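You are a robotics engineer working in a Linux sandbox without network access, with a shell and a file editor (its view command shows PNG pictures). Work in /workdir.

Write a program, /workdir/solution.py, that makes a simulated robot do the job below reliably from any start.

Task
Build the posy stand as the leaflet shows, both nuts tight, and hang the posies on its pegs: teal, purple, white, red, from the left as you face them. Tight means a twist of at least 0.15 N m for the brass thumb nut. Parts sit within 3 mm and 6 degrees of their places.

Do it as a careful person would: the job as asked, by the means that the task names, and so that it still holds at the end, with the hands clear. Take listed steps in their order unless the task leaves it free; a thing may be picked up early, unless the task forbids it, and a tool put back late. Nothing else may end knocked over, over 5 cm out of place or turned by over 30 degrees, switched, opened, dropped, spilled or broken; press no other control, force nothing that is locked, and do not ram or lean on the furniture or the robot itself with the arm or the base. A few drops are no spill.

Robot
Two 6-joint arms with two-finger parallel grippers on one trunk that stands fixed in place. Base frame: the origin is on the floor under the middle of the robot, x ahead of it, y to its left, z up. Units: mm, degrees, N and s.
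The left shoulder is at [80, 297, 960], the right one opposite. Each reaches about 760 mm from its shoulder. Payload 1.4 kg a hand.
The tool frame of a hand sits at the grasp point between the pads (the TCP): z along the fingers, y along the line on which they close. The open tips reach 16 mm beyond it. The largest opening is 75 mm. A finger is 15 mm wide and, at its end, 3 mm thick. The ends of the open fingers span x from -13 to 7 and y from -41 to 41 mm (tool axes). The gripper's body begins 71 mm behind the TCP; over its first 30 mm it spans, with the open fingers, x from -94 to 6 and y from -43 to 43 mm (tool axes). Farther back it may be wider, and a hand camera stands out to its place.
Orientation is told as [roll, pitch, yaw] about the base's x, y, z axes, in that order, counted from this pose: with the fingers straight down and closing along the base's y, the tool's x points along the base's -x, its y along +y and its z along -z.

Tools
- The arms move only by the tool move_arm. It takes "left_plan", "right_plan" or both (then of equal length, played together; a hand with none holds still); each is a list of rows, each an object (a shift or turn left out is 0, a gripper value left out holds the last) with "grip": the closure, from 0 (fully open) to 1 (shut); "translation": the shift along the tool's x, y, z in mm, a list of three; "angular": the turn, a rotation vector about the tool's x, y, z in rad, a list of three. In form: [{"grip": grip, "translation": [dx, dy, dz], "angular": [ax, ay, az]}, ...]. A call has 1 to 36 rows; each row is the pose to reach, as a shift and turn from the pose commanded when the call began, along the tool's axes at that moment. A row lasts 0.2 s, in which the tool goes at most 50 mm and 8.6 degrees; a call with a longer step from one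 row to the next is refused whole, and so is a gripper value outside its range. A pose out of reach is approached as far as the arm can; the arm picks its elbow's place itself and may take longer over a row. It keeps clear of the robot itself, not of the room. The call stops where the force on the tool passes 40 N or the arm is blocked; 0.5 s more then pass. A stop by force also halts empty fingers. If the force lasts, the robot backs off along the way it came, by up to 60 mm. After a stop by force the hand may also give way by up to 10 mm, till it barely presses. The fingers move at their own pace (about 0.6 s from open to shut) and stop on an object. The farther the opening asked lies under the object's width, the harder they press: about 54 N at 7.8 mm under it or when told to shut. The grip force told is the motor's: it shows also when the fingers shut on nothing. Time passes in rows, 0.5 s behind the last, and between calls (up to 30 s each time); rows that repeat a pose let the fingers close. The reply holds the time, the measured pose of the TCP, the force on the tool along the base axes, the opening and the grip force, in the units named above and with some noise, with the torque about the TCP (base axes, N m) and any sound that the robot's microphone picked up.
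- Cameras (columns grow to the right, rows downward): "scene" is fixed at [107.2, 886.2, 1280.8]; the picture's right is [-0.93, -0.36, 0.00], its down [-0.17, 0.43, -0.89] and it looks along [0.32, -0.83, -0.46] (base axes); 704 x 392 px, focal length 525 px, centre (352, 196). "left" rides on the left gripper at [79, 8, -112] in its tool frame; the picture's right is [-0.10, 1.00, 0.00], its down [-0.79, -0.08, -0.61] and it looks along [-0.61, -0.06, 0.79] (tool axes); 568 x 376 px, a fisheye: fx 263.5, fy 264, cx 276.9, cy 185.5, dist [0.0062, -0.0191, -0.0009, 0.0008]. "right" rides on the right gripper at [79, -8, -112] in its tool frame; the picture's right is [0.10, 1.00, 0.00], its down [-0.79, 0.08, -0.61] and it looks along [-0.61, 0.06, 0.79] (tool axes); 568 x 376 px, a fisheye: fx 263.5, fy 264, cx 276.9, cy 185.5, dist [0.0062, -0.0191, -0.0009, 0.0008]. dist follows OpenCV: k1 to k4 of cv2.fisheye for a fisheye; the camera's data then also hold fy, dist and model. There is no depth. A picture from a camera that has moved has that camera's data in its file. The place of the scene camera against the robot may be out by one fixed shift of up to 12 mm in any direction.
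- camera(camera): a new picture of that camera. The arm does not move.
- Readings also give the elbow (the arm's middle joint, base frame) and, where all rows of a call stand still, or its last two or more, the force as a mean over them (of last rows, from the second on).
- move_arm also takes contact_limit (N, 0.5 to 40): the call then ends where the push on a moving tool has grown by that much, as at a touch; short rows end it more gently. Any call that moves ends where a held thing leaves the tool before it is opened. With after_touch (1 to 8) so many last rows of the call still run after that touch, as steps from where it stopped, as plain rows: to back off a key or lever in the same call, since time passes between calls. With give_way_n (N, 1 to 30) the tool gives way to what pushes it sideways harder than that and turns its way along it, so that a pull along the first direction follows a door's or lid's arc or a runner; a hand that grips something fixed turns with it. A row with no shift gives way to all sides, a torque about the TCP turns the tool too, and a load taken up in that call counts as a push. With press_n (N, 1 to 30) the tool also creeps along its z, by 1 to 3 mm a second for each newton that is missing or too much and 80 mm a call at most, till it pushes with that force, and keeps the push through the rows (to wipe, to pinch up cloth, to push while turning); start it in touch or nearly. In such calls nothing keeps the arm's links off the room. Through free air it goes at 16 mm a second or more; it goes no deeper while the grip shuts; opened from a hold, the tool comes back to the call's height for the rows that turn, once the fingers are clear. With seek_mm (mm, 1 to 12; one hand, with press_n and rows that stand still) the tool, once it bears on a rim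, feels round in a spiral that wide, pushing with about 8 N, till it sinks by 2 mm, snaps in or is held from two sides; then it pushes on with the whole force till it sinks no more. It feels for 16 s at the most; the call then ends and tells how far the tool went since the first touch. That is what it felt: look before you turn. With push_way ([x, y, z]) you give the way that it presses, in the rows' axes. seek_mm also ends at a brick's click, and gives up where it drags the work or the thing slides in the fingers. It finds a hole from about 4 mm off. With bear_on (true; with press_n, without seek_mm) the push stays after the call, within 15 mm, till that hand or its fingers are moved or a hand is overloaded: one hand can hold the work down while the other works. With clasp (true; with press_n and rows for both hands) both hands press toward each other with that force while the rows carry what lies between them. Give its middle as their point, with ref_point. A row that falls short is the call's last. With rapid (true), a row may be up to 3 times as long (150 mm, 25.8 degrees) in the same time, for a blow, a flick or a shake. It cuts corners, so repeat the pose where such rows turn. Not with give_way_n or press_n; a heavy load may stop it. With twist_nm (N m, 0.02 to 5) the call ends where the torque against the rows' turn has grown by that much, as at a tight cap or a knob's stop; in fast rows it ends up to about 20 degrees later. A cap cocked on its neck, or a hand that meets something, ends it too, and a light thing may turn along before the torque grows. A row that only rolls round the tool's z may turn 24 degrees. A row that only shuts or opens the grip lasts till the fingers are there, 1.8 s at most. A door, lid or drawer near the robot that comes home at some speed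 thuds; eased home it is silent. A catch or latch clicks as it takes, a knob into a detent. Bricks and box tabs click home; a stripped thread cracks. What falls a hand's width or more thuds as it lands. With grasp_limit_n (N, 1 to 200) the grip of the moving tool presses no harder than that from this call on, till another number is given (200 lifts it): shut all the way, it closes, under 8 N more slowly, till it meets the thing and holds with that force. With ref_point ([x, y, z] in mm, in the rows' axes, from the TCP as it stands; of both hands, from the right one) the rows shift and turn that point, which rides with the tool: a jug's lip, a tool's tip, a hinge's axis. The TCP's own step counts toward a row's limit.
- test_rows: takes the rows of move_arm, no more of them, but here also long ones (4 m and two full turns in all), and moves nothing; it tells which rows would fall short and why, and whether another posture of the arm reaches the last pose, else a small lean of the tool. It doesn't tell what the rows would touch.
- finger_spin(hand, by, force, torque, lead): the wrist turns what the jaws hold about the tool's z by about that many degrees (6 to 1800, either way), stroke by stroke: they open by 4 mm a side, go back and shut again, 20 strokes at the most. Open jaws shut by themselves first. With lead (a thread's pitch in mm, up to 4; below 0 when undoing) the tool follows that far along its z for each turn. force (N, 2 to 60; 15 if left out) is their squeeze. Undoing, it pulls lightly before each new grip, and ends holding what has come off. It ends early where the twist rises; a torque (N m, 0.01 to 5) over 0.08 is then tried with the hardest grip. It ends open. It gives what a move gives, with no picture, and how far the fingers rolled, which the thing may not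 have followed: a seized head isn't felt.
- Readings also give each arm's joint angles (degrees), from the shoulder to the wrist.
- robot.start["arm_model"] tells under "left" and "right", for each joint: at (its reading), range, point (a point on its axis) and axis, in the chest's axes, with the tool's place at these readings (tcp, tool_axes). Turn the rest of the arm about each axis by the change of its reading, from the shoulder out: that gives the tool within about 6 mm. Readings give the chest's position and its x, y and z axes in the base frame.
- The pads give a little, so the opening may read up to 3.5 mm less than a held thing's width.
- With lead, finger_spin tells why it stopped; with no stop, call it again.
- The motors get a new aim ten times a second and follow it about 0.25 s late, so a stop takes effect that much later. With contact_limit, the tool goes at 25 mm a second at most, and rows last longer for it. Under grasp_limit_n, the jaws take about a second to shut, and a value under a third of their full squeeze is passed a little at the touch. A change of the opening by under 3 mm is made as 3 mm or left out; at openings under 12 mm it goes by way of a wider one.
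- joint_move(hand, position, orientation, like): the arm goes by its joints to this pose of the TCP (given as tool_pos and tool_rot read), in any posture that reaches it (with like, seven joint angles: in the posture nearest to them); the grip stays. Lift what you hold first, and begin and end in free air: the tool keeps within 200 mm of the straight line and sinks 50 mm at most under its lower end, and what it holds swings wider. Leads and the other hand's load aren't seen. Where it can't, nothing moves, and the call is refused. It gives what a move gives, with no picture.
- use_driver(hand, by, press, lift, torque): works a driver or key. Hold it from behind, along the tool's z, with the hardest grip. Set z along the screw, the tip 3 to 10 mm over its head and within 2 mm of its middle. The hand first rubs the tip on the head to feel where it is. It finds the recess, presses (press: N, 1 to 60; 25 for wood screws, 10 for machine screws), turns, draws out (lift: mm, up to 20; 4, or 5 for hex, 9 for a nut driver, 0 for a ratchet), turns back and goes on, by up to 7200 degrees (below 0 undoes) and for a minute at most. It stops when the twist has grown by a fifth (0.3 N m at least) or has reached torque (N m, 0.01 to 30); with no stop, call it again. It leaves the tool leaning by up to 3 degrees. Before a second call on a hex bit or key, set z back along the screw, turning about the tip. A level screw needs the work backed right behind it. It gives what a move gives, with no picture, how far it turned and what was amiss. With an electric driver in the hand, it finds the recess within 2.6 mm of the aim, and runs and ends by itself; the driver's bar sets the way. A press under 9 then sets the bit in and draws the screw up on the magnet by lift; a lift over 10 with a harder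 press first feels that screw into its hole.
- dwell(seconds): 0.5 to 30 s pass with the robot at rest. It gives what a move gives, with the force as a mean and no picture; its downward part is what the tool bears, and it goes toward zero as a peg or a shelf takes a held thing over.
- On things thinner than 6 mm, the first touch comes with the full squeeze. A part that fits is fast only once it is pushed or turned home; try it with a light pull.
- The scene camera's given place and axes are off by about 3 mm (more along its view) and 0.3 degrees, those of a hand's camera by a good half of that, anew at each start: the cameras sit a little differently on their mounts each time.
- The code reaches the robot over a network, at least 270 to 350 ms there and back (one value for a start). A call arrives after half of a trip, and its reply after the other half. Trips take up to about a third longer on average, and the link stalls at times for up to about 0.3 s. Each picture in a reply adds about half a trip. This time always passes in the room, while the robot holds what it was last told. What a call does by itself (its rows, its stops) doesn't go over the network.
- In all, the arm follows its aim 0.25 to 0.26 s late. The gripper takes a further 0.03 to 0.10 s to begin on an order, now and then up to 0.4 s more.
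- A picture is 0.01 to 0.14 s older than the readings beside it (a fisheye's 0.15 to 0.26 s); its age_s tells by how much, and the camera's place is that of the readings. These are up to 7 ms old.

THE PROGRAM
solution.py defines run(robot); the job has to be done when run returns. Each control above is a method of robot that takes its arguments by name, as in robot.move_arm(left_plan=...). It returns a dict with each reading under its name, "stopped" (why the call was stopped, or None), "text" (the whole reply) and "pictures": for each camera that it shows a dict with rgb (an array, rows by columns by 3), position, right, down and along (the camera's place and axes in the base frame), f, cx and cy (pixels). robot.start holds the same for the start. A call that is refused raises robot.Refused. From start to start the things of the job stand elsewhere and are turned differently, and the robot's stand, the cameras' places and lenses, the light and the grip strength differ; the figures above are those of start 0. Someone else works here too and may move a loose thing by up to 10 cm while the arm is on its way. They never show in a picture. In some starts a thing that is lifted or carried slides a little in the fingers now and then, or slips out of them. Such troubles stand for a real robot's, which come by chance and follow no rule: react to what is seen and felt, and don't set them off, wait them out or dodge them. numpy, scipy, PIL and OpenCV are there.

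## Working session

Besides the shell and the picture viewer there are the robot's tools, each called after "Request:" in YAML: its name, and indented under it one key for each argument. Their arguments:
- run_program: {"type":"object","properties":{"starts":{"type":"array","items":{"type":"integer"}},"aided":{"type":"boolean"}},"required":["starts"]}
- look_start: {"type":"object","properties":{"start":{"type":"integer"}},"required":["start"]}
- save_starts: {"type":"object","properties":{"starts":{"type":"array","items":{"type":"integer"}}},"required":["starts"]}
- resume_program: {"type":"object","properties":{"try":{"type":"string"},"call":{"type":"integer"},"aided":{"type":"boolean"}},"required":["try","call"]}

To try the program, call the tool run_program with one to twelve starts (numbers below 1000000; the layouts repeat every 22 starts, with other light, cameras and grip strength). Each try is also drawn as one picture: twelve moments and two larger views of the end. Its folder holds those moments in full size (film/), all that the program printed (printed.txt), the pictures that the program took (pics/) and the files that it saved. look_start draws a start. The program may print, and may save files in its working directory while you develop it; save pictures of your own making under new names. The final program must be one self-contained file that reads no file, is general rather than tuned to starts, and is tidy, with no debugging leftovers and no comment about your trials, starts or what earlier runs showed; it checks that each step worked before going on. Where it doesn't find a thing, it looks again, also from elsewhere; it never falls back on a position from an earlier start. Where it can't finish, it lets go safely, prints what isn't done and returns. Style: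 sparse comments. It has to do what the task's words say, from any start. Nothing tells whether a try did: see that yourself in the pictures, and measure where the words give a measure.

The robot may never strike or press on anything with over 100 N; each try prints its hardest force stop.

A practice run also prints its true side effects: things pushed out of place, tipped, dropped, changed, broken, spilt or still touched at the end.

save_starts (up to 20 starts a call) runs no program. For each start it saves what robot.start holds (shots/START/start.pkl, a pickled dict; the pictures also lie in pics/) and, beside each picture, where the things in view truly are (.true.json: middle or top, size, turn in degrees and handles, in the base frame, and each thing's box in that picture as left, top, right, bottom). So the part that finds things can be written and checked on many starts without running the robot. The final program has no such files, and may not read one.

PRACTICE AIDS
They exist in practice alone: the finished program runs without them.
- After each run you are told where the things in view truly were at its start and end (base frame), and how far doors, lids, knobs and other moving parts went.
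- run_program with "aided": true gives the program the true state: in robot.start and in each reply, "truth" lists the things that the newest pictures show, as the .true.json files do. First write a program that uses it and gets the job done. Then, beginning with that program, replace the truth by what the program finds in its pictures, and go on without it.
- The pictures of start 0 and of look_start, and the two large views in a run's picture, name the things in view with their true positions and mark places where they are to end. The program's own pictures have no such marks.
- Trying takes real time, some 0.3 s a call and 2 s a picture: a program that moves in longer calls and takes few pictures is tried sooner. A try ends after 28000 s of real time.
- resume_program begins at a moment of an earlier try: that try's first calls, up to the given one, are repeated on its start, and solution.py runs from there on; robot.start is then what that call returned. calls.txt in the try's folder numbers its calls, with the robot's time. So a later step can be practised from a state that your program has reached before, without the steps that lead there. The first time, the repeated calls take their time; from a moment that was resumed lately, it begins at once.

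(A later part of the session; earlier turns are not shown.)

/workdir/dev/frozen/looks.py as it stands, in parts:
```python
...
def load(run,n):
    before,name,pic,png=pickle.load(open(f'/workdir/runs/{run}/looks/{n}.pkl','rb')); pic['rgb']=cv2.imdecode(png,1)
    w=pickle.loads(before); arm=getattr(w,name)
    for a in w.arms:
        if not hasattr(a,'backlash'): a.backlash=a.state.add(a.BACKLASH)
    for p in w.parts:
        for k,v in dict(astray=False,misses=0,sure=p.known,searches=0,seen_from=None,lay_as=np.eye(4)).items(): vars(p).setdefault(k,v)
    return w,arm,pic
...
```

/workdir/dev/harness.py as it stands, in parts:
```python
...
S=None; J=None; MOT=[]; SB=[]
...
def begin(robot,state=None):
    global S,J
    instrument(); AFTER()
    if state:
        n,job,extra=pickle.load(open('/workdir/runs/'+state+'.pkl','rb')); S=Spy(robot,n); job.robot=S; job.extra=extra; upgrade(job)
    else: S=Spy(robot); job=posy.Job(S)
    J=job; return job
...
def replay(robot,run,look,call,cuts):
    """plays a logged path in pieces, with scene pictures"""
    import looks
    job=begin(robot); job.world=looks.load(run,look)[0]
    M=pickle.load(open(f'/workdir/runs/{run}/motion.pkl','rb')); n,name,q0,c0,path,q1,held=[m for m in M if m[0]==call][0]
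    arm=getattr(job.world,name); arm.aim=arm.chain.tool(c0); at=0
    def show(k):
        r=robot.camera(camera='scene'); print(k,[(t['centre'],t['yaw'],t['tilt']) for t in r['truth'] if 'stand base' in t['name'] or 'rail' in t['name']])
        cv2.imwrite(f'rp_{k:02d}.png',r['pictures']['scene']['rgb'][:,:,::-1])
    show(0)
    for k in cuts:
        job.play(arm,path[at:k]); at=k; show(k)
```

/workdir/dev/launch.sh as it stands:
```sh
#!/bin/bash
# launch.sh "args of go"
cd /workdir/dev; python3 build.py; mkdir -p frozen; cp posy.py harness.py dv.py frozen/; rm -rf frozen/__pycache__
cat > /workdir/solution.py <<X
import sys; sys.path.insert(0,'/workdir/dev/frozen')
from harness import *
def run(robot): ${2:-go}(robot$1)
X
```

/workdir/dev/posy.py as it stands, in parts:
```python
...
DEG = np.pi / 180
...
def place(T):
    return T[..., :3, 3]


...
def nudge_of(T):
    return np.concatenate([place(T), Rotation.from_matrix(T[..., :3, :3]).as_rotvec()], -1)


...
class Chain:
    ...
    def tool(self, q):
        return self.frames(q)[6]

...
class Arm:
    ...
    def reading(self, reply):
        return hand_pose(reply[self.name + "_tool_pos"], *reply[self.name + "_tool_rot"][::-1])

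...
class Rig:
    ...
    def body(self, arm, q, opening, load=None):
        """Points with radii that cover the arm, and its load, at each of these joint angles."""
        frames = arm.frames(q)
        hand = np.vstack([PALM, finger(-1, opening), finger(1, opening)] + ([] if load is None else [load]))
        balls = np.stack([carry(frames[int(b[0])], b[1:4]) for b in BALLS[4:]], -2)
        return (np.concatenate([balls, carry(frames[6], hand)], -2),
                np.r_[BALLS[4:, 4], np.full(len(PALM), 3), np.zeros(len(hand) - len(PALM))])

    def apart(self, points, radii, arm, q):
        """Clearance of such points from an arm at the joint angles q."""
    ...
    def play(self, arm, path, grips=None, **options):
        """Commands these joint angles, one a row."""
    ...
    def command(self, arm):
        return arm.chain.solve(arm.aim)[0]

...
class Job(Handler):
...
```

```bash
cd /workdir/dev; sed -i "s/        job.play(arm,path\[at:k\]); at=k; show(k)/        job.play(arm,path[at:k]); at=k; print(S.last['stopped'],S.last['text']); show(k)/" harness.py; ./launch.sh ",'045_start254',301,305,[36,55]" replay; python3 - <<'E'
from looks import *
import posy
M=pickle.load(open('/workdir/runs/045_start254/motion.pkl','rb')); m=[m for m in M if m[0]==305][0]
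w,_,_=load('045_start254',306); J=posy.Job.__new__(posy.Job); J.world=w; J.walls=[]
a=w.right; pts,r=J.body(a,m[4],0); d=J.apart(pts,r,w.left,w.left.q)
for i in range(0,55,3): print(i,(m[4][i]/DEG).round(),place(a.chain.tool(m[4][i])).round(),round(d[i]))
print((m[5]/DEG).round(), place(a.chain.tool(m[5])).round(), 'left',(w.left.q/DEG).round(),place(w.left.pose).round())
E
```

```text
0 [ 46.  12.   1.  52. -58.  60.] [ 418.  -99. 1038.] 33
3 [ 46.  11.   3.  49. -59.  60.] [ 420. -105. 1039.] 35
6 [ 46.   9.   7.  45. -62.  57.] [ 422. -116. 1042.] 39
9 [ 45.   6.  12.  38. -67.  55.] [ 422. -135. 1045.] 46
12 [ 44.   2.  20.  30. -72.  51.] [ 419. -159. 1049.] 58
15 [ 48.   1.  19.  30. -71.  53.] [ 410. -135. 1060.] 66
18 [ 54.   1.  12.  37. -66.  59.] [ 389.  -80. 1077.] 44
21 [ 61.   1.   5.  45. -60.  65.] [ 353.  -25. 1097.] 40
24 [ 65.   5.   3.  39. -55.  61.] [ 342.   29. 1087.] 31
27 [ 66.  11.   3.  26. -50.  53.] [ 341.   83. 1062.] 26
30 [ 68.  16.   4.  14. -45.  45.] [ 337.  132. 1039.] 13
33 [ 68.  20.   4.   5. -41.  33.] [ 339.  157. 1029.] 9
36 [ 69.  23.   4.  -2. -37.  22.] [ 341.  179. 1022.] 9
39 [ 69.  25.   4.  -9. -33.  12.] [ 343.  198. 1016.] 12
42 [ 69.  28.   4. -15. -30.   3.] [ 346.  213. 1012.] 12
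45 [ 67.  29.   3. -18. -23.   2.] [ 351.  226. 1009.] 13
48 [ 66.  31.   2. -20. -17.   1.] [ 354.  235. 1007.] 13
51 [ 65.  31.   2. -21. -14.   0.] [ 356.  239. 1006.] 14
54 [ 65.  31.   2. -21. -14.   0.] [ 357.  240. 1006.] 14
[ 67.  15.   4.  16. -46.  47.] [ 341.  119. 1045.] left [-26.  31. -24.  67. -30.  54.] [444.  44. 992.]
```

Request:
resume_program:
  try: "045_start254"
  call: 303
  aided: true

```text
start 254: the program ran to its end; ended at 884 s after 5 calls; force stops 0; side effects: ps rail is still touched; picture: runs/047_start254/film.png
truly, at the start (base frame, mm): stand base middle [470.0, 95.0, 753.0], turned -99.0 degrees; square post middle [528.0, 312.0, 751.0], turned -93.0 degrees; square post middle [517.0, 411.0, 751.0], turned -71.0 degrees; peg rail middle [317.0, 127.0, 751.0], turned -82.0 degrees; teal posy middle [479.0, -207.0, 751.0], turned -105.0 degrees; purple posy middle [242.0, -205.0, 751.0], turned -74.0 degrees; white posy middle [299.0, -81.0, 751.0], turned -93.0 degrees; red posy middle [458.0, -115.0, 751.0], turned -92.0 degrees; brass thumb nut middle [236.0, 8.0, 747.0], turned -171.0 degrees; brass thumb nut middle [191.0, 56.0, 747.0], turned 111.0 degrees; red berry cluster middle [472.0, 567.0, 766.0], turned 169.0 degrees; teal succulent middle [550.0, 567.0, 765.0], turned -117.0 degrees
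truly, at the end (base frame, mm): stand base middle [430.0, 100.0, 753.0], turned -86.0 degrees; square post middle [421.0, 235.0, 860.0], turned -87.0 degrees; square post middle [438.0, -34.0, 861.0], turned -85.0 degrees; peg rail middle [412.0, 100.0, 983.0], turned -86.0 degrees; teal posy middle [479.0, -207.0, 751.0], turned -105.0 degrees; purple posy middle [242.0, -205.0, 751.0], turned -74.0 degrees; white posy middle [299.0, -81.0, 751.0], turned -93.0 degrees; red posy middle [458.0, -115.0, 751.0], turned -92.0 degrees; brass thumb nut middle [236.0, 8.0, 747.0], turned -171.0 degrees; brass thumb nut middle [191.0, 56.0, 747.0], turned 111.0 degrees; posy stand leaflet middle [759.0, -27.0, 873.0], turned -109.0 degrees
0 [([430.0, 100.0, 753.0], -86.0, 0), ([412.0, 100.0, 983.0], -86.0, 3)]
None t: 882.1
left_tool_pos: [436.4, 54.2, 985.3]
left_tool_rot: [-4.0, -34.0, -83.6]
left_contact_force: [0.0, -0.5, -1.3]
left_ft_torque: [-0.07, -0.01, 0.0]
left_gripper_width: 21.4
left_grasp_force: 59.3
left_joint angles: [26.3, 30.7, 0.0, 65.9, 67.0, 59.5, -54.0]
left_elbow: [199.0, 231.1, 1186.9]
right_tool_pos: [341.0, 117.3, 1042.2]
right_tool_rot: [37.5, -59.3, -26.9]
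right_contact_force: [0.2, -1.2, 0.2]
right_ft_torque: [-0.01, 0.0, 0.0]
right_gripper_width: 0.0
right_grasp_force: 45.2
right_joint angles: [67.3, 14.9, 0.0, 94.3, 16.8, 136.5, 47.6]
right_elbow: [94.0, -219.0, 1214.9]
right hand out of reach, approached as far as the arm can: row 31 (row 31: the arm would meet the other arm; short by 15.0 mm and 3.0 degrees)
right joints allow a turn about the tool's z of: [70.0, 0.0]
chest position: [0.1, 0.1, 959.8]
chest axes: [[1.0, 0.0, 0.0], [0.0, 1.0, 0.0], [0.0, 0.0, 1.0]]
36 [([430.0, 100.0, 753.0], -86.0, 0), ([412.0, 100.0, 983.0], -86.0, 3)]
None t: 883.6
left_tool_pos: [436.4, 54.2, 985.3]
left_tool_rot: [-4.0, -34.0, -83.6]
left_contact_force: [-0.6, -0.7, -1.5]
left_ft_torque: [-0.04, 0.0, 0.04]
left_gripper_width: 21.4
left_grasp_force: 58.9
left_joint angles: [26.3, 30.7, 0.0, 65.9, 67.0, 59.5, -54.0]
left_elbow: [199.0, 231.1, 1186.9]
right_tool_pos: [341.0, 117.3, 1042.3]
right_tool_rot: [37.5, -59.3, -26.9]
right_contact_force: [-0.1, -1.1, -0.1]
right_ft_torque: [0.01, 0.0, -0.01]
right_gripper_width: 0.0
right_grasp_force: 45.5
right_joint angles: [67.3, 14.9, 0.0, 94.3, 16.8, 136.5, 47.6]
right_elbow: [94.0, -219.0, 1214.9]
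right hand out of reach, approached as far as the arm can: row 1 (row 1: the arm would meet the other arm; short by 7.0 mm and 3.0 degrees)
right joints allow a turn about the tool's z of: [70.0, 0.0]
chest position: [0.1, 0.1, 959.8]
chest axes: [[1.0, 0.0, 0.0], [0.0, 1.0, 0.0], [0.0, 0.0, 1.0]]
55 [([430.0, 100.0, 753.0], -86.0, 0), ([412.0, 100.0, 983.0], -86.0, 3)]
```

```bash
cd /workdir/dev; cat >> harness.py <<'E'

def resync(robot,run,look,call):
    import looks
    job=begin(robot); job.world=looks.load(run,look)[0]
    M=pickle.load(open(f'/workdir/runs/{run}/motion.pkl','rb')); n,name,q0,c0,path,q1,held=[m for m in M if m[0]==call][0]
    arm=getattr(job.world,name); arm.aim=arm.chain.tool(c0)
    rows=lambda p:[{"translation": d[:3].tolist(), "angular": d[3:].tolist()} for d in nudge_of(inv(arm.aim) @ arm.chain.tool(p))]
    r=robot.test_rows(right_plan=rows(path[:36])); print({k:v for k,v in r.items() if k!='truth'})
    job.play(arm,path[:36]); r=S.last; print({k:v for k,v in r.items() if k not in('text','truth') and 'left' not in k})
    try:
        r=robot.joint_move(hand='right',position=r['right_tool_pos'],orientation=r['right_tool_rot'],like=r['right_joint angles']); print(r['text']); arm.aim=arm.reading(S.last)
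    except robot.Refused as e: print('refused',e); arm.aim=arm.chain.tool(path[29])
    job.play(arm,path[28::-1]); print('lag',(job.command(arm)-arm.q)/DEG)
    job.play(arm,path[0]+posy.SHAKE); print('lag',(job.command(arm)-arm.q)/DEG)
    r=robot.move_arm(right_plan=[{"translation":[0,0,-10]}],contact_limit=0.5); print(r['stopped'])
E
./launch.sh ",'045_start254',301,305" resync
```

```text
(no output)
```

Request:
resume_program:
  try: "045_start254"
  call: 303

```text
start 254: the program ran to its end; ended at 893 s after 6 calls; force stops 0; side effects: ps rail is still touched; picture: runs/048_start254/film.png
truly, at the start (base frame, mm): stand base middle [470.0, 95.0, 753.0], turned -99.0 degrees; square post middle [528.0, 312.0, 751.0], turned -93.0 degrees; square post middle [517.0, 411.0, 751.0], turned -71.0 degrees; peg rail middle [317.0, 127.0, 751.0], turned -82.0 degrees; teal posy middle [479.0, -207.0, 751.0], turned -105.0 degrees; purple posy middle [242.0, -205.0, 751.0], turned -74.0 degrees; white posy middle [299.0, -81.0, 751.0], turned -93.0 degrees; red posy middle [458.0, -115.0, 751.0], turned -92.0 degrees; brass thumb nut middle [236.0, 8.0, 747.0], turned -171.0 degrees; brass thumb nut middle [191.0, 56.0, 747.0], turned 111.0 degrees; red berry cluster middle [472.0, 567.0, 766.0], turned 169.0 degrees; teal succulent middle [550.0, 567.0, 765.0], turned -117.0 degrees
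truly, at the end (base frame, mm): stand base middle [430.0, 100.0, 753.0], turned -86.0 degrees; square post middle [421.0, 235.0, 860.0], turned -87.0 degrees; square post middle [438.0, -34.0, 861.0], turned -85.0 degrees; peg rail middle [412.0, 100.0, 982.0], turned -86.0 degrees; teal posy middle [479.0, -207.0, 751.0], turned -105.0 degrees; purple posy middle [242.0, -205.0, 751.0], turned -74.0 degrees; white posy middle [299.0, -81.0, 751.0], turned -93.0 degrees; red posy middle [458.0, -115.0, 751.0], turned -92.0 degrees; brass thumb nut middle [236.0, 8.0, 747.0], turned -171.0 degrees; brass thumb nut middle [191.0, 56.0, 747.0], turned 111.0 degrees; posy stand leaflet middle [759.0, -27.0, 873.0], turned -109.0 degrees
{'stopped': None, 'text': 'right hand would fall short: row 30, 31, 32, 33, 34, 35, 36 (row 30: the arm would meet the other arm; short by 3.0 mm and 1.0 degrees; no clear posture reaches the last pose from here; it does with the tool turned by [0.0, 10.0, 11.0] degrees about the base axes)', 'right hand would fall short': 'row 30, 31, 32, 33, 34, 35, 36 (row 30: the arm would meet the other arm; short by 3.0 mm and 1.0 degrees; no clear posture reaches the last pose from here; it does with the tool turned by [0.0, 10.0, 11.0] degrees about the base axes)', 'pictures': {}}
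{'stopped': None, 't': 881.9, 'right_tool_pos': [340.9, 117.9, 1043.3], 'right_tool_rot': [37.8, -59.2, -27.1], 'right_contact_force': [0.2, -1.1, 0.3], 'right_ft_torque': [-0.01, 0.0, 0.0], 'right_gripper_width': 0.0, 'right_grasp_force': 45.2, 'right_joint angles': [67.3, 14.9, 0.0, 94.1, 16.8, 136.4, 47.7], 'right_elbow': [94.0, -219.0, 1214.9], 'right hand out of reach, approached as far as the arm can': 'row 31 (row 31: the arm would meet the other arm; short by 15.0 mm and 3.0 degrees)', "right joints allow a turn about the tool's z of": [70.0, 0.0], 'chest position': [0.1, 0.1, 959.8], 'chest axes': [[1.0, 0.0, 0.0], [0.0, 1.0, 0.0], [0.0, 0.0, 1.0]], 'pictures': {}}
t: 883.0
left_tool_pos: [436.4, 54.2, 985.3]
left_tool_rot: [-4.0, -34.0, -83.6]
left_contact_force: [-0.6, -0.7, -1.5]
left_ft_torque: [-0.04, 0.0, 0.04]
left_gripper_width: 21.4
left_grasp_force: 58.9
left_joint angles: [26.3, 30.7, 0.0, 65.9, 67.0, 59.5, -54.0]
left_elbow: [199.0, 231.1, 1186.9]
right_tool_pos: [341.3, 117.7, 1043.5]
right_tool_rot: [37.8, -59.2, -27.1]
right_contact_force: [0.2, -0.1, 0.3]
right_ft_torque: [0.01, 0.0, 0.0]
right_gripper_width: 0.0
right_grasp_force: 45.5
right_joint angles: [67.3, 14.9, 0.0, 94.1, 16.8, 136.3, 47.7]
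right_elbow: [94.0, -219.0, 1214.9]
chest position: [0.1, 0.1, 959.8]
chest axes: [[1.0, 0.0, 0.0], [0.0, 1.0, 0.0], [0.0, 0.0, 1.0]]
lag [ 0.02  0.2  -0.35 -0.04  0.53 -0.15]
lag [ 0.11  0.01  0.09  0.08 -0.15  0.09]
stopped in row 1 (right hand): the force on the tool changed by as much as was asked; the commanded pose now lies on the row's line, as far along as the tool got
```

```bash
cd /workdir/dev; ls ../runs/045_start261/state_* | tr '\n' ' '; cat s1.py; python3 - <<'E'
import pickle,glob,numpy as np
L=[]
for run in glob.glob('/workdir/runs/045_*'):
    if run.endswith(('254','269')): continue
    for n,name,q0,c0,path,q1,held in pickle.load(open(run+'/motion.pkl','rb')):
        if np.abs(q1-q0).max()>0.35 and not (held is None and np.abs((q1-q0)).argmax()==5 and False): L.append((np.degrees(np.abs(path[-1]-q1).max()),run[-3:],n,held))
L.sort(reverse=True); print(len(L),[(round(l[0],1),)+l[1:] for l in L[:40]])
E
```

```text
../runs/045_start261/state_121.pkl ../runs/045_start261/state_152.pkl ../runs/045_start261/state_196.pkl ../runs/045_start261/state_222.pkl ../runs/045_start261/state_35.pkl ../runs/045_start261/state_391.pkl ../runs/045_start261/state_420.pkl ../runs/045_start261/state_499.pkl ../runs/045_start261/state_645.pkl ../runs/045_start261/state_686.pkl ../runs/045_start261/state_708.pkl ../runs/045_start261/state_723.pkl ../runs/045_start261/state_740.pkl ../runs/045_start261/state_759.pkl ../runs/045_start261/state_76.pkl from dv import *
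import sys,glob
n,job,_=pickle.load(open(f'/workdir/runs/{sys.argv[1]}.pkl','rb'))
for p in job.world.parts: print(p.name,p.known,p.parent and p.parent.name,carry(p.pose,p.kind.middle).round(1),round(yaw_of(p.pose),1))
print(job.ground)
1535 [(np.float64(50.2), '261', 402, None), (np.float64(5.4), '258', 165, None), (np.float64(4.9), '257', 166, None), (np.float64(4.4), '256', 185, None), (np.float64(4.3), '259', 197, None), (np.float64(4.3), '266', 185, None), (np.float64(4.1), '256', 803, None), (np.float64(4.0), '256', 443, None), (np.float64(4.0), '256', 435, 'nut'), (np.float64(3.9), '256', 693, None), (np.float64(3.8), '256', 426, None), (np.float64(3.7), '252', 232, None), (np.float64(3.7), '256', 737, None), (np.float64(3.7), '256', 690, None), (np.float64(3.6), '256', 268, None), (np.float64(3.5), '256', 453, 'nut'), (np.float64(3.4), '256', 664, None), (np.float64(3.4), '256', 788, None), (np.float64(3.4), '256', 202, 'rail'), (np.float64(3.4), '256', 479, None), (np.float64(3.4), '256', 568, None), (np.float64(3.4), '256', 482, None), (np.float64(3.4), '256', 508, None), (np.float64(3.3), '256', 496, None), (np.float64(3.3), '256', 526, None), (np.float64(3.3), '256', 531, None), (np.float64(3.3), '256', 590, None), (np.float64(3.3), '256', 502, None), (np.float64(3.3), '256', 489, None), (np.float64(3.3), '256', 544, None), (np.float64(3.3), '256', 563, None), (np.float64(3.3), '256', 533, None), (np.float64(3.3), '257', 180, None), (np.float64(3.3), '256', 178, None), (np.float64(3.3), '256', 714, None), (np.float64(3.2), '256', 237, None), (np.float64(3.2), '256', 549, None), (np.float64(3.2), '256', 552, None), (np.float64(3.2), '256', 613, None), (np.float64(3.2), '256', 505, None)]
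```

```bash
cd /workdir/dev; wc -l src/*.py; cat src/a_geometry.py src/b_shapes.py
```

```text
   183 src/a_geometry.py
   172 src/b_shapes.py
   212 src/c_vision.py
   199 src/d_filter.py
   224 src/e_search.py
   249 src/f_motion.py
   371 src/g_handling.py
   498 src/h_job.py
  2108 total
"""Builds the posy stand and hangs the posies on it.

Edge models of the parts are fitted to the hand cameras' pictures. One Kalman filter holds the
parts' poses and the arms' calibration, and all moves are planned on that estimate.
Lengths are in mm; poses are 4x4 matrices, singly or in stacks.
"""
from contextlib import contextmanager, suppress
from copy import copy
from functools import lru_cache, partial
from itertools import product
from types import SimpleNamespace

import cv2
import numpy as np
from numpy.linalg import inv, norm
from scipy.spatial.transform import Rotation

X, Y, Z = np.eye(3)
DEG = np.pi / 180
TABLE = 740.0


# Geometry

def unit(v):
    return v / np.maximum(norm(v, axis=-1, keepdims=True), 1e-12)


def pose(R=np.eye(3), p=(0, 0, 0)):
    T = np.tile(np.eye(4), np.broadcast_shapes(np.shape(R)[:-2], np.shape(p)[:-1]) + (1, 1))
    T[..., :3, :3], T[..., :3, 3] = R, p
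    return T


def shift(x=0.0, y=0.0, z=0.0):
    return pose(p=np.stack(np.broadcast_arrays(x, y, z), -1))


def spin(axis, degrees):
    K, a = np.cross(np.eye(3), axis), np.asarray(degrees)[..., None, None] * DEG
    return pose(np.eye(3) + np.sin(a) * K + (1 - np.cos(a)) * (K @ K))


def about(point, axis, degrees):
    return pose(p=point) @ spin(axis, degrees) @ pose(p=-np.asarray(point))


def place(T):
    return T[..., :3, 3]


def carry(T, points):
    origin = place(T)[..., None, :] if np.ndim(points) > 1 else place(T)
    return np.asarray(points, float) @ np.swapaxes(T[..., :3, :3], -1, -2) + origin


def nudge(d):
    d = np.array(d, float)
    return pose(Rotation.from_rotvec(d[..., 3:]).as_matrix(), d[..., :3])


def nudge_of(T):
    return np.concatenate([place(T), Rotation.from_matrix(T[..., :3, :3]).as_rotvec()], -1)


def twists(T):
    """Maps small motions in the frame T to twists about the world's origin."""
    A = np.zeros((6, 6))
    A[:3, :3] = A[3:, 3:] = T[:3, :3]
    A[:3, 3:] = np.cross(place(T), T[:3, :3].T).T
    return A


def blend(A, B, shares):
    return A @ nudge(np.multiply.outer(shares, nudge_of(inv(A) @ B)))


def gap(A, B):
    """Distance and angle in degrees between two poses."""
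    d = nudge_of(inv(A) @ B)
    return norm(d[..., :3], axis=-1), norm(d[..., 3:], axis=-1) / DEG


def yaw_of(T):
    return np.arctan2(T[..., 1, 0], T[..., 0, 0]) / DEG


def wrap(degrees, period=360.0):
    return (degrees + period / 2) % period - period / 2


def hand_pose(p, yaw=0.0, pitch=0.0, roll=0.0):
    return pose(p=p) @ spin(Z, yaw) @ spin(Y, pitch) @ spin(X, roll) @ spin(Y, 180)


def scatter(mm, degrees):
    return np.r_[np.broadcast_to(mm, 3), np.broadcast_to(degrees, 3) * DEG]


def grid(*axes):
    return np.stack(np.meshgrid(*axes, indexing="ij"), -1).reshape(-1, len(axes)).astype(float)


def box(lo, hi):
    return np.array([lo, hi], float)


def corners(bounds):
    return grid(*bounds.T)


def lattice(bounds):
    return grid(*(np.linspace(lo, hi, 2 + int((hi - lo) / 18)) for lo, hi in bounds.T))


def box_distance(points, bounds):
    d = np.maximum(bounds[0] - points, points - bounds[1])
    return norm(np.maximum(d, 0), axis=-1) + np.minimum(d.max(-1), 0)


def crosses(starts, ends, bounds, grow=0.0):
    step = ends - starts
    step = np.where(np.abs(step) < 1e-9, 1e-9, step)
    a, b = (bounds[0] - grow - starts) / step, (bounds[1] + grow - starts) / step
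    enter, leave = np.minimum(a, b).max(-1), np.maximum(a, b).min(-1)
    return (enter < leave) & (leave > 0) & (enter < 1)


class Chain:
    """Kinematics of one arm: base yaw, shoulder, elbow, wrist pitch, wrist yaw, roll."""
    LINKS = np.array([[0, 0, 0], [20, 0, 0], [0, 0, 264], [245, 0, 60], [74, 0, 0], [0, 0, 0]], float)
    AXES = np.array([Z, Y, Y, Y, Z, X])
    TOOL = shift(166.25, 0, -44) @ spin(Y, 90)
    LOW = np.array([-140, -88, -64, -88, -88, -118]) * DEG
    HIGH = np.array([140, 118, 85, 88, 88, 118]) * DEG
    MASSES = ((1, (0, 0, 132), 1.4), (2, (122, 0, 30), 1.0), (3, (37, 0, 0), 0.45),
              (4, (36, 0, 0), 0.4), (6, (-40, 0, -90), 0.7))
    STIFFNESS = np.array([80, 80, 80, 10, 10, 10]) * 1e3

    def __init__(self, root):
        self.root = np.array(root, float)

    def frames(self, q):
        T, out = pose(p=self.root), []
        for i, (link, axis) in enumerate(zip(self.LINKS, self.AXES)):
            T = T @ pose(p=link) @ spin(axis, q[..., i] / DEG)
            out.append(T)
        return np.array(out + [T @ self.TOOL])

    def tool(self, q):
        return self.frames(q)[6]

    def screws(self, frames):
        axes = np.einsum("nij,nj->ni", frames[:6, :3, :3], self.AXES)
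        return np.r_[np.cross(place(frames[:6]), axes).T, axes.T]

    def torques(self, frames, point, force):
        return self.screws(frames).T @ np.r_[force, np.cross(point, force)]

    def weights(self, q):
        """Gravity's torque on each joint in N m."""
        frames = self.frames(q)
        return sum(self.torques(frames, carry(frames[link], p), -9.81e-3 * kg * Z) * (np.arange(6) <= link)
                   for link, p, kg in self.MASSES)

    def solve(self, T, offsets=0.0):
        """Joint angles for a tool pose, and the room to the nearest limit in degrees."""
        w = carry(T, (-44, 0, -166.25)) - self.root
        yaw = np.arctan2(w[..., 1], w[..., 0])
        R = spin(Z, -yaw / DEG) @ T
        dip = np.arctan2(-R[..., 2, 2], R[..., 0, 2])
        bend = np.arcsin(np.clip(R[..., 1, 2], -1, 1))
        s, c = np.sin(dip), np.cos(dip)
        roll = np.arctan2(s * R[..., 0, 1] + c * R[..., 2, 1], -s * R[..., 0, 0] - c * R[..., 2, 0])
        r, h = np.hypot(w[..., 0], w[..., 1]) - 20 - 74 * c, w[..., 2] + 74 * s
        upper, fore, d = 264.0, np.hypot(245, 60), np.hypot(r, h)
        at_shoulder = np.arccos(np.clip((upper ** 2 + d * d - fore ** 2) / (2 * upper * d), -1, 1))
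        at_elbow = np.arccos(np.clip((upper ** 2 + fore ** 2 - d * d) / (2 * upper * fore), -1, 1))
        shoulder = np.arctan2(r, h) - at_shoulder
        elbow = np.pi / 2 - at_elbow + np.arctan2(60, 245)
        q = np.stack([yaw, shoulder, elbow, dip - shoulder - elbow, bend, roll], -1) - offsets
        room = np.minimum(q - self.LOW, self.HIGH - q).min(-1) / DEG
        return q, np.minimum(room, (upper + fore - 4 - d) / 2)


# Shapes

RIM, CREASE, HOLE = range(3)
SPAN, BASE_TOP, RAIL_TOP, NUT_TOP, WAIST = 135.0, 26.0, 22.0, 14.0, 4.0
TENON, SHOULDER, STUD_TIP = 19.5, 194.4, 229.5
PEGS = (-90.0, -30.0, 30.0, 90.0)
PEG_ROOT, PEG_TIP = np.array([0, -11, 11.0]), np.array([0, -44, 17.6])
RING, RING_RADIUS, RING_WIRE = 53.6, 12.3, 1.9
COLOURS = ("teal", "purple", "white", "red")


class Outline:
    """Points on a part's edges as seen from an eye, with their tangent and inward directions."""

    def __init__(self, eye):
        self.eye, self.rows, self.blocks = eye, [], []

    def add(self, points, steps, inward, sort, seen=True):
        columns = [np.broadcast_to(v, points.shape) for v in (points, steps, inward)]
        self.rows.append(np.column_stack(columns + [np.full(len(points), sort)])
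                         [np.broadcast_to(seen, len(points))])

    def line(self, p, q, inward, sort, count):
        pad = min(0.25, 3 / norm(q - p))
        self.add(p + np.outer(np.linspace(pad, 1 - pad, count), q - p), (q - p) / count, inward, sort)

    def block(self, bounds, counts, open_end=None):
        self.blocks.append(bounds)
        for a, i, j in product(range(3), (0, 1), (0, 1)):
            b, c = (a + 1) % 3, (a + 2) % 3
            p = bounds[0].copy()
            p[b], p[c] = bounds[i, b], bounds[j, c]
            q = p.copy()
            q[a] = bounds[1, a]
            faces = np.eye(3)[[b, c]] * [[2 * i - 1], [2 * j - 1]]
            facing = faces @ unit(self.eye - (p + q) / 2)
            if facing.max() > 0 and not 0 < facing.min() < 0.12 and not p[0] == q[0] == open_end:
                self.line(p, q, -faces.sum(0), CREASE if facing.min() > 0 else RIM, counts[a])

    def circle(self, count):
        a = np.arange(count) * 2 * np.pi / count
        out = np.c_[np.cos(a), np.sin(a), 0 * a]
        return out, np.cross(Z, out) * 2 * np.pi / count

    def bore(self, centre, radius, way=1):
        out, steps = self.circle(8)
        self.add(centre + radius * out, radius * steps, -out, HOLE, way * unit(self.eye - centre)[2] > 0.3)

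    def drum_end(self, radius, z, way, count, backdrop=None):
        """The circle at the end of an upright drum that faces this way."""
        out, steps = self.circle(count)
        points, front, facing = radius * out + z * Z, out @ self.eye > radius, way * unit(self.eye - z * Z)[2]
        rim = front != (facing > 0)
        if backdrop is not None:
            rim &= ~crosses(points, 2 * points - self.eye, backdrop)
        self.add(points, radius * steps, -out if facing > 0 else -way * Z, RIM, rim)
        self.add(points, radius * steps, -out, CREASE, front & (0.15 < facing < 0.9))

    def rod(self, p, q, radius, count, tip=True):
        along = unit(q - p)
        side = unit(np.cross(along, self.eye - p))
        for s in (-1, 1):
            self.line(p + s * radius * side, q + s * radius * side, -s * side, RIM, count)
        if tip:
            facing = along @ unit(self.eye - q)
            far = unit(np.cross(side, along)) * -np.sign(facing * (np.cross(side, along) @ (self.eye - q)))
            self.add((q + 0.7 * radius * far)[None], 2 * radius * side, -along, RIM, abs(facing) < 0.8)

    def result(self):
        rows = np.vstack(self.rows)
        for bounds in self.blocks:
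            rows = rows[~crosses(rows[:, :3], self.eye, bounds, -0.3)]
        return rows[:, :3], rows[:, 3:6], rows[:, 6:9], rows[:, 9].astype(int)


def draw_base(o):
    o.block(BASE.solids[0], (30, 10, 3))
    square = 7.3 * np.array([[-1, -1, 0], [1, -1, 0], [1, 1, 0], [-1, 1, 0]])
    for x, i in product((-SPAN, SPAN), range(4)):
        centre, p, q = np.array([x, 0, BASE_TOP]), square[i - 1], square[i]
        if o.eye[2] > BASE_TOP + 0.15 * norm(o.eye - centre):
            o.line(centre + p, centre + q, -p - q, HOLE, 3)


def draw_post(o):
    o.block(POST.solids[0], (22, 5, 5))
    o.block(POST.solids[1], (4, 3, 3), open_end=TENON)
    o.rod(SHOULDER * X, STUD_TIP * X, 3.0, 6)


def draw_rail(o):
    o.block(RAIL.solids[0], (30, 4, 4))
    for x in (-SPAN, SPAN):
        o.bore(np.array([x, 0, RAIL_TOP]), 3.6)
        o.bore(x * X, 3.6, -1)
    for x in PEGS:
        o.rod(PEG_ROOT + x * X, PEG_TIP + x * X, 2.0, 4)


def draw_nut(o):
    """A disc with a collar below it."""
    o.blocks += [box((-x, -y, WAIST), (x, y, NUT_TOP)) for x, y in ((11, 4.5), (8.4, 8.4), (4.5, 11))]
    o.blocks.append(box((-5, -5, 0), (5, 5, WAIST)))
    o.drum_end(11.9, NUT_TOP, 1, 24)
    o.drum_end(11.9, WAIST, -1, 24)
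    o.drum_end(7.0, 0, -1, 16, box((-11, -11, WAIST), (11, 11, NUT_TOP)))
    for radius, low, high, count, steep in ((11.9, WAIST, NUT_TOP, 4, 0.93), (7.0, 0, WAIST, 2, 0.3)):
        if abs(unit(o.eye)[2]) < steep:
            o.rod(low * Z, high * Z, radius, count, tip=False)
    o.bore(NUT_TOP * Z, 2.75)
    o.bore(0 * Z, 2.75, -1)


def draw_posy(o):
    out, steps = o.circle(20)
    points = RING * X + RING_RADIUS * out
    side = unit(np.cross(steps, o.eye - points))
    for s in (-1, 1):
        o.add(points + s * RING_WIRE * side, RING_RADIUS * steps, -s * side, RIM, out[:, 0] > -0.7)
    o.rod(10 * X, 38 * X, 6.0, 7, tip=False)


class Kind:
    """rest is the origin's height when the part lies; extras are the thin bits around its solids.

    The core is a box within its wood, twine or brass, whose hue lies in the given range.
    """

    def __init__(self, name, draw, rest, width, weight, hues, core, solids, extras=()):
        self.name, self.draw, self.rest, self.width, self.weight = name, draw, rest, width, weight
        self.hues, self.core, self.centre = hues, grid(*np.linspace(*core, 4).T), core.mean(0)
        self.middle, self.solids, self.boxes = solids[0].mean(0), solids, solids + list(extras)
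        self.cloud = np.vstack([lattice(b) for b in self.boxes])
        self.length = np.ptp(self.cloud[:, 0])


BASE = Kind("base", draw_base, 0, 90, 4.8, (0.5, 0.8), box((-110, -20, 6), (110, 20, 20)),
            [box((-160, -45, 0), (160, 45, BASE_TOP))])
POST = Kind("post", draw_post, 11, 22, 0.66, (0.2, 0.57), box((30, -5, -5), (184, 5, 5)),
            [box((TENON, -11, -11), (SHOULDER, 11, 11)), box((0, -7, -7), (TENON, 7, 7))],
            [box((SHOULDER, -3, -3), (STUD_TIP, 3, 3))])
RAIL = Kind("rail", draw_rail, 0, 22, 1.0, (0.5, 0.8), box((-120, -5, 6), (120, 5, 16)),
            [box((-152, -11, 0), (152, 11, RAIL_TOP))], [box((x - 2, -44, 9), (x + 2, -11, 20)) for x in PEGS])
NUT = Kind("nut", draw_nut, 0, 23, 0.3, (-1, 0.41), box((-6, -6, 6), (6, 6, 12)),
           [box((-10.5, -10.5, 0), (10.5, 10.5, NUT_TOP))])
POSY = Kind("posy", draw_posy, 11, 12, 0.15, (0.35, 0.65), box((12, -2, -2), (36, 2, 2)),
            [box((-69, -22, -11), (-15, 22, 11)), box((-15, -12, -9), (6, 12, 9))],
            [box((6, -6, -6), (40, 6, 6)), box((40, -14, -2), (68, 14, 2))])

STUD_TOP = BASE_TOP - TENON + STUD_TIP
RAIL_SEAT = shift(z=BASE_TOP - TENON + SHOULDER)
# What rises over the base: the posts, the rail with its pegs, the hanging posies.
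FRAME = [box((-148, -13, 0), (-122, 13, STUD_TOP + 4)), box((122, -13, 0), (148, 13, STUD_TOP + 4)),
         box((-152, -45, 195), (152, 11, 225)), box((-115, -40, 80), (115, -15, 225))]

# A finger's sections: z, its back edge's x, its thickness.
FINGER = np.array([[16, -8, 3], [8, -13, 3.5], [-2, -20, 5], [-12, -27, 7], [-27, -36, 14],
                   [-43, -45, 20], [-55, -53, 24], [-68, -60, 24]])
PALM = grid(np.linspace(-94, 6, 5), np.linspace(-46, 46, 7), (-61, -80, -101))
# Balls round the rest of the arm: frame, centre, radius.
BALLS = np.array([[1, 0, 0, z, 48] for z in (0, 65, 130, 195, 264)]
                 + [[2, x, 0, 60, 44] for x in (50, 100, 150, 200)]
                 + [[3, 0, 0, 0, 50], [3, 30, 0, 20, 44], [3, 70, 0, 0, 42], [3, 70, 0, 35, 44], [3, 66, 0, 68, 48]]
                 + [[6, -44, 0, z, 36] for z in (-120, -150)]
                 + [[6, x, 0, -118, 9] for x in (10, 30, 50)] + [[6, 82, 0, -118, 24]], float)


def finger(side, opening, sections=FINGER):
    return np.array([[x, side * (opening / 2 + y), z] for z, back, thick in sections
                     for x in (6, (6 + back) / 2, back) for y in (0, thick)])
```

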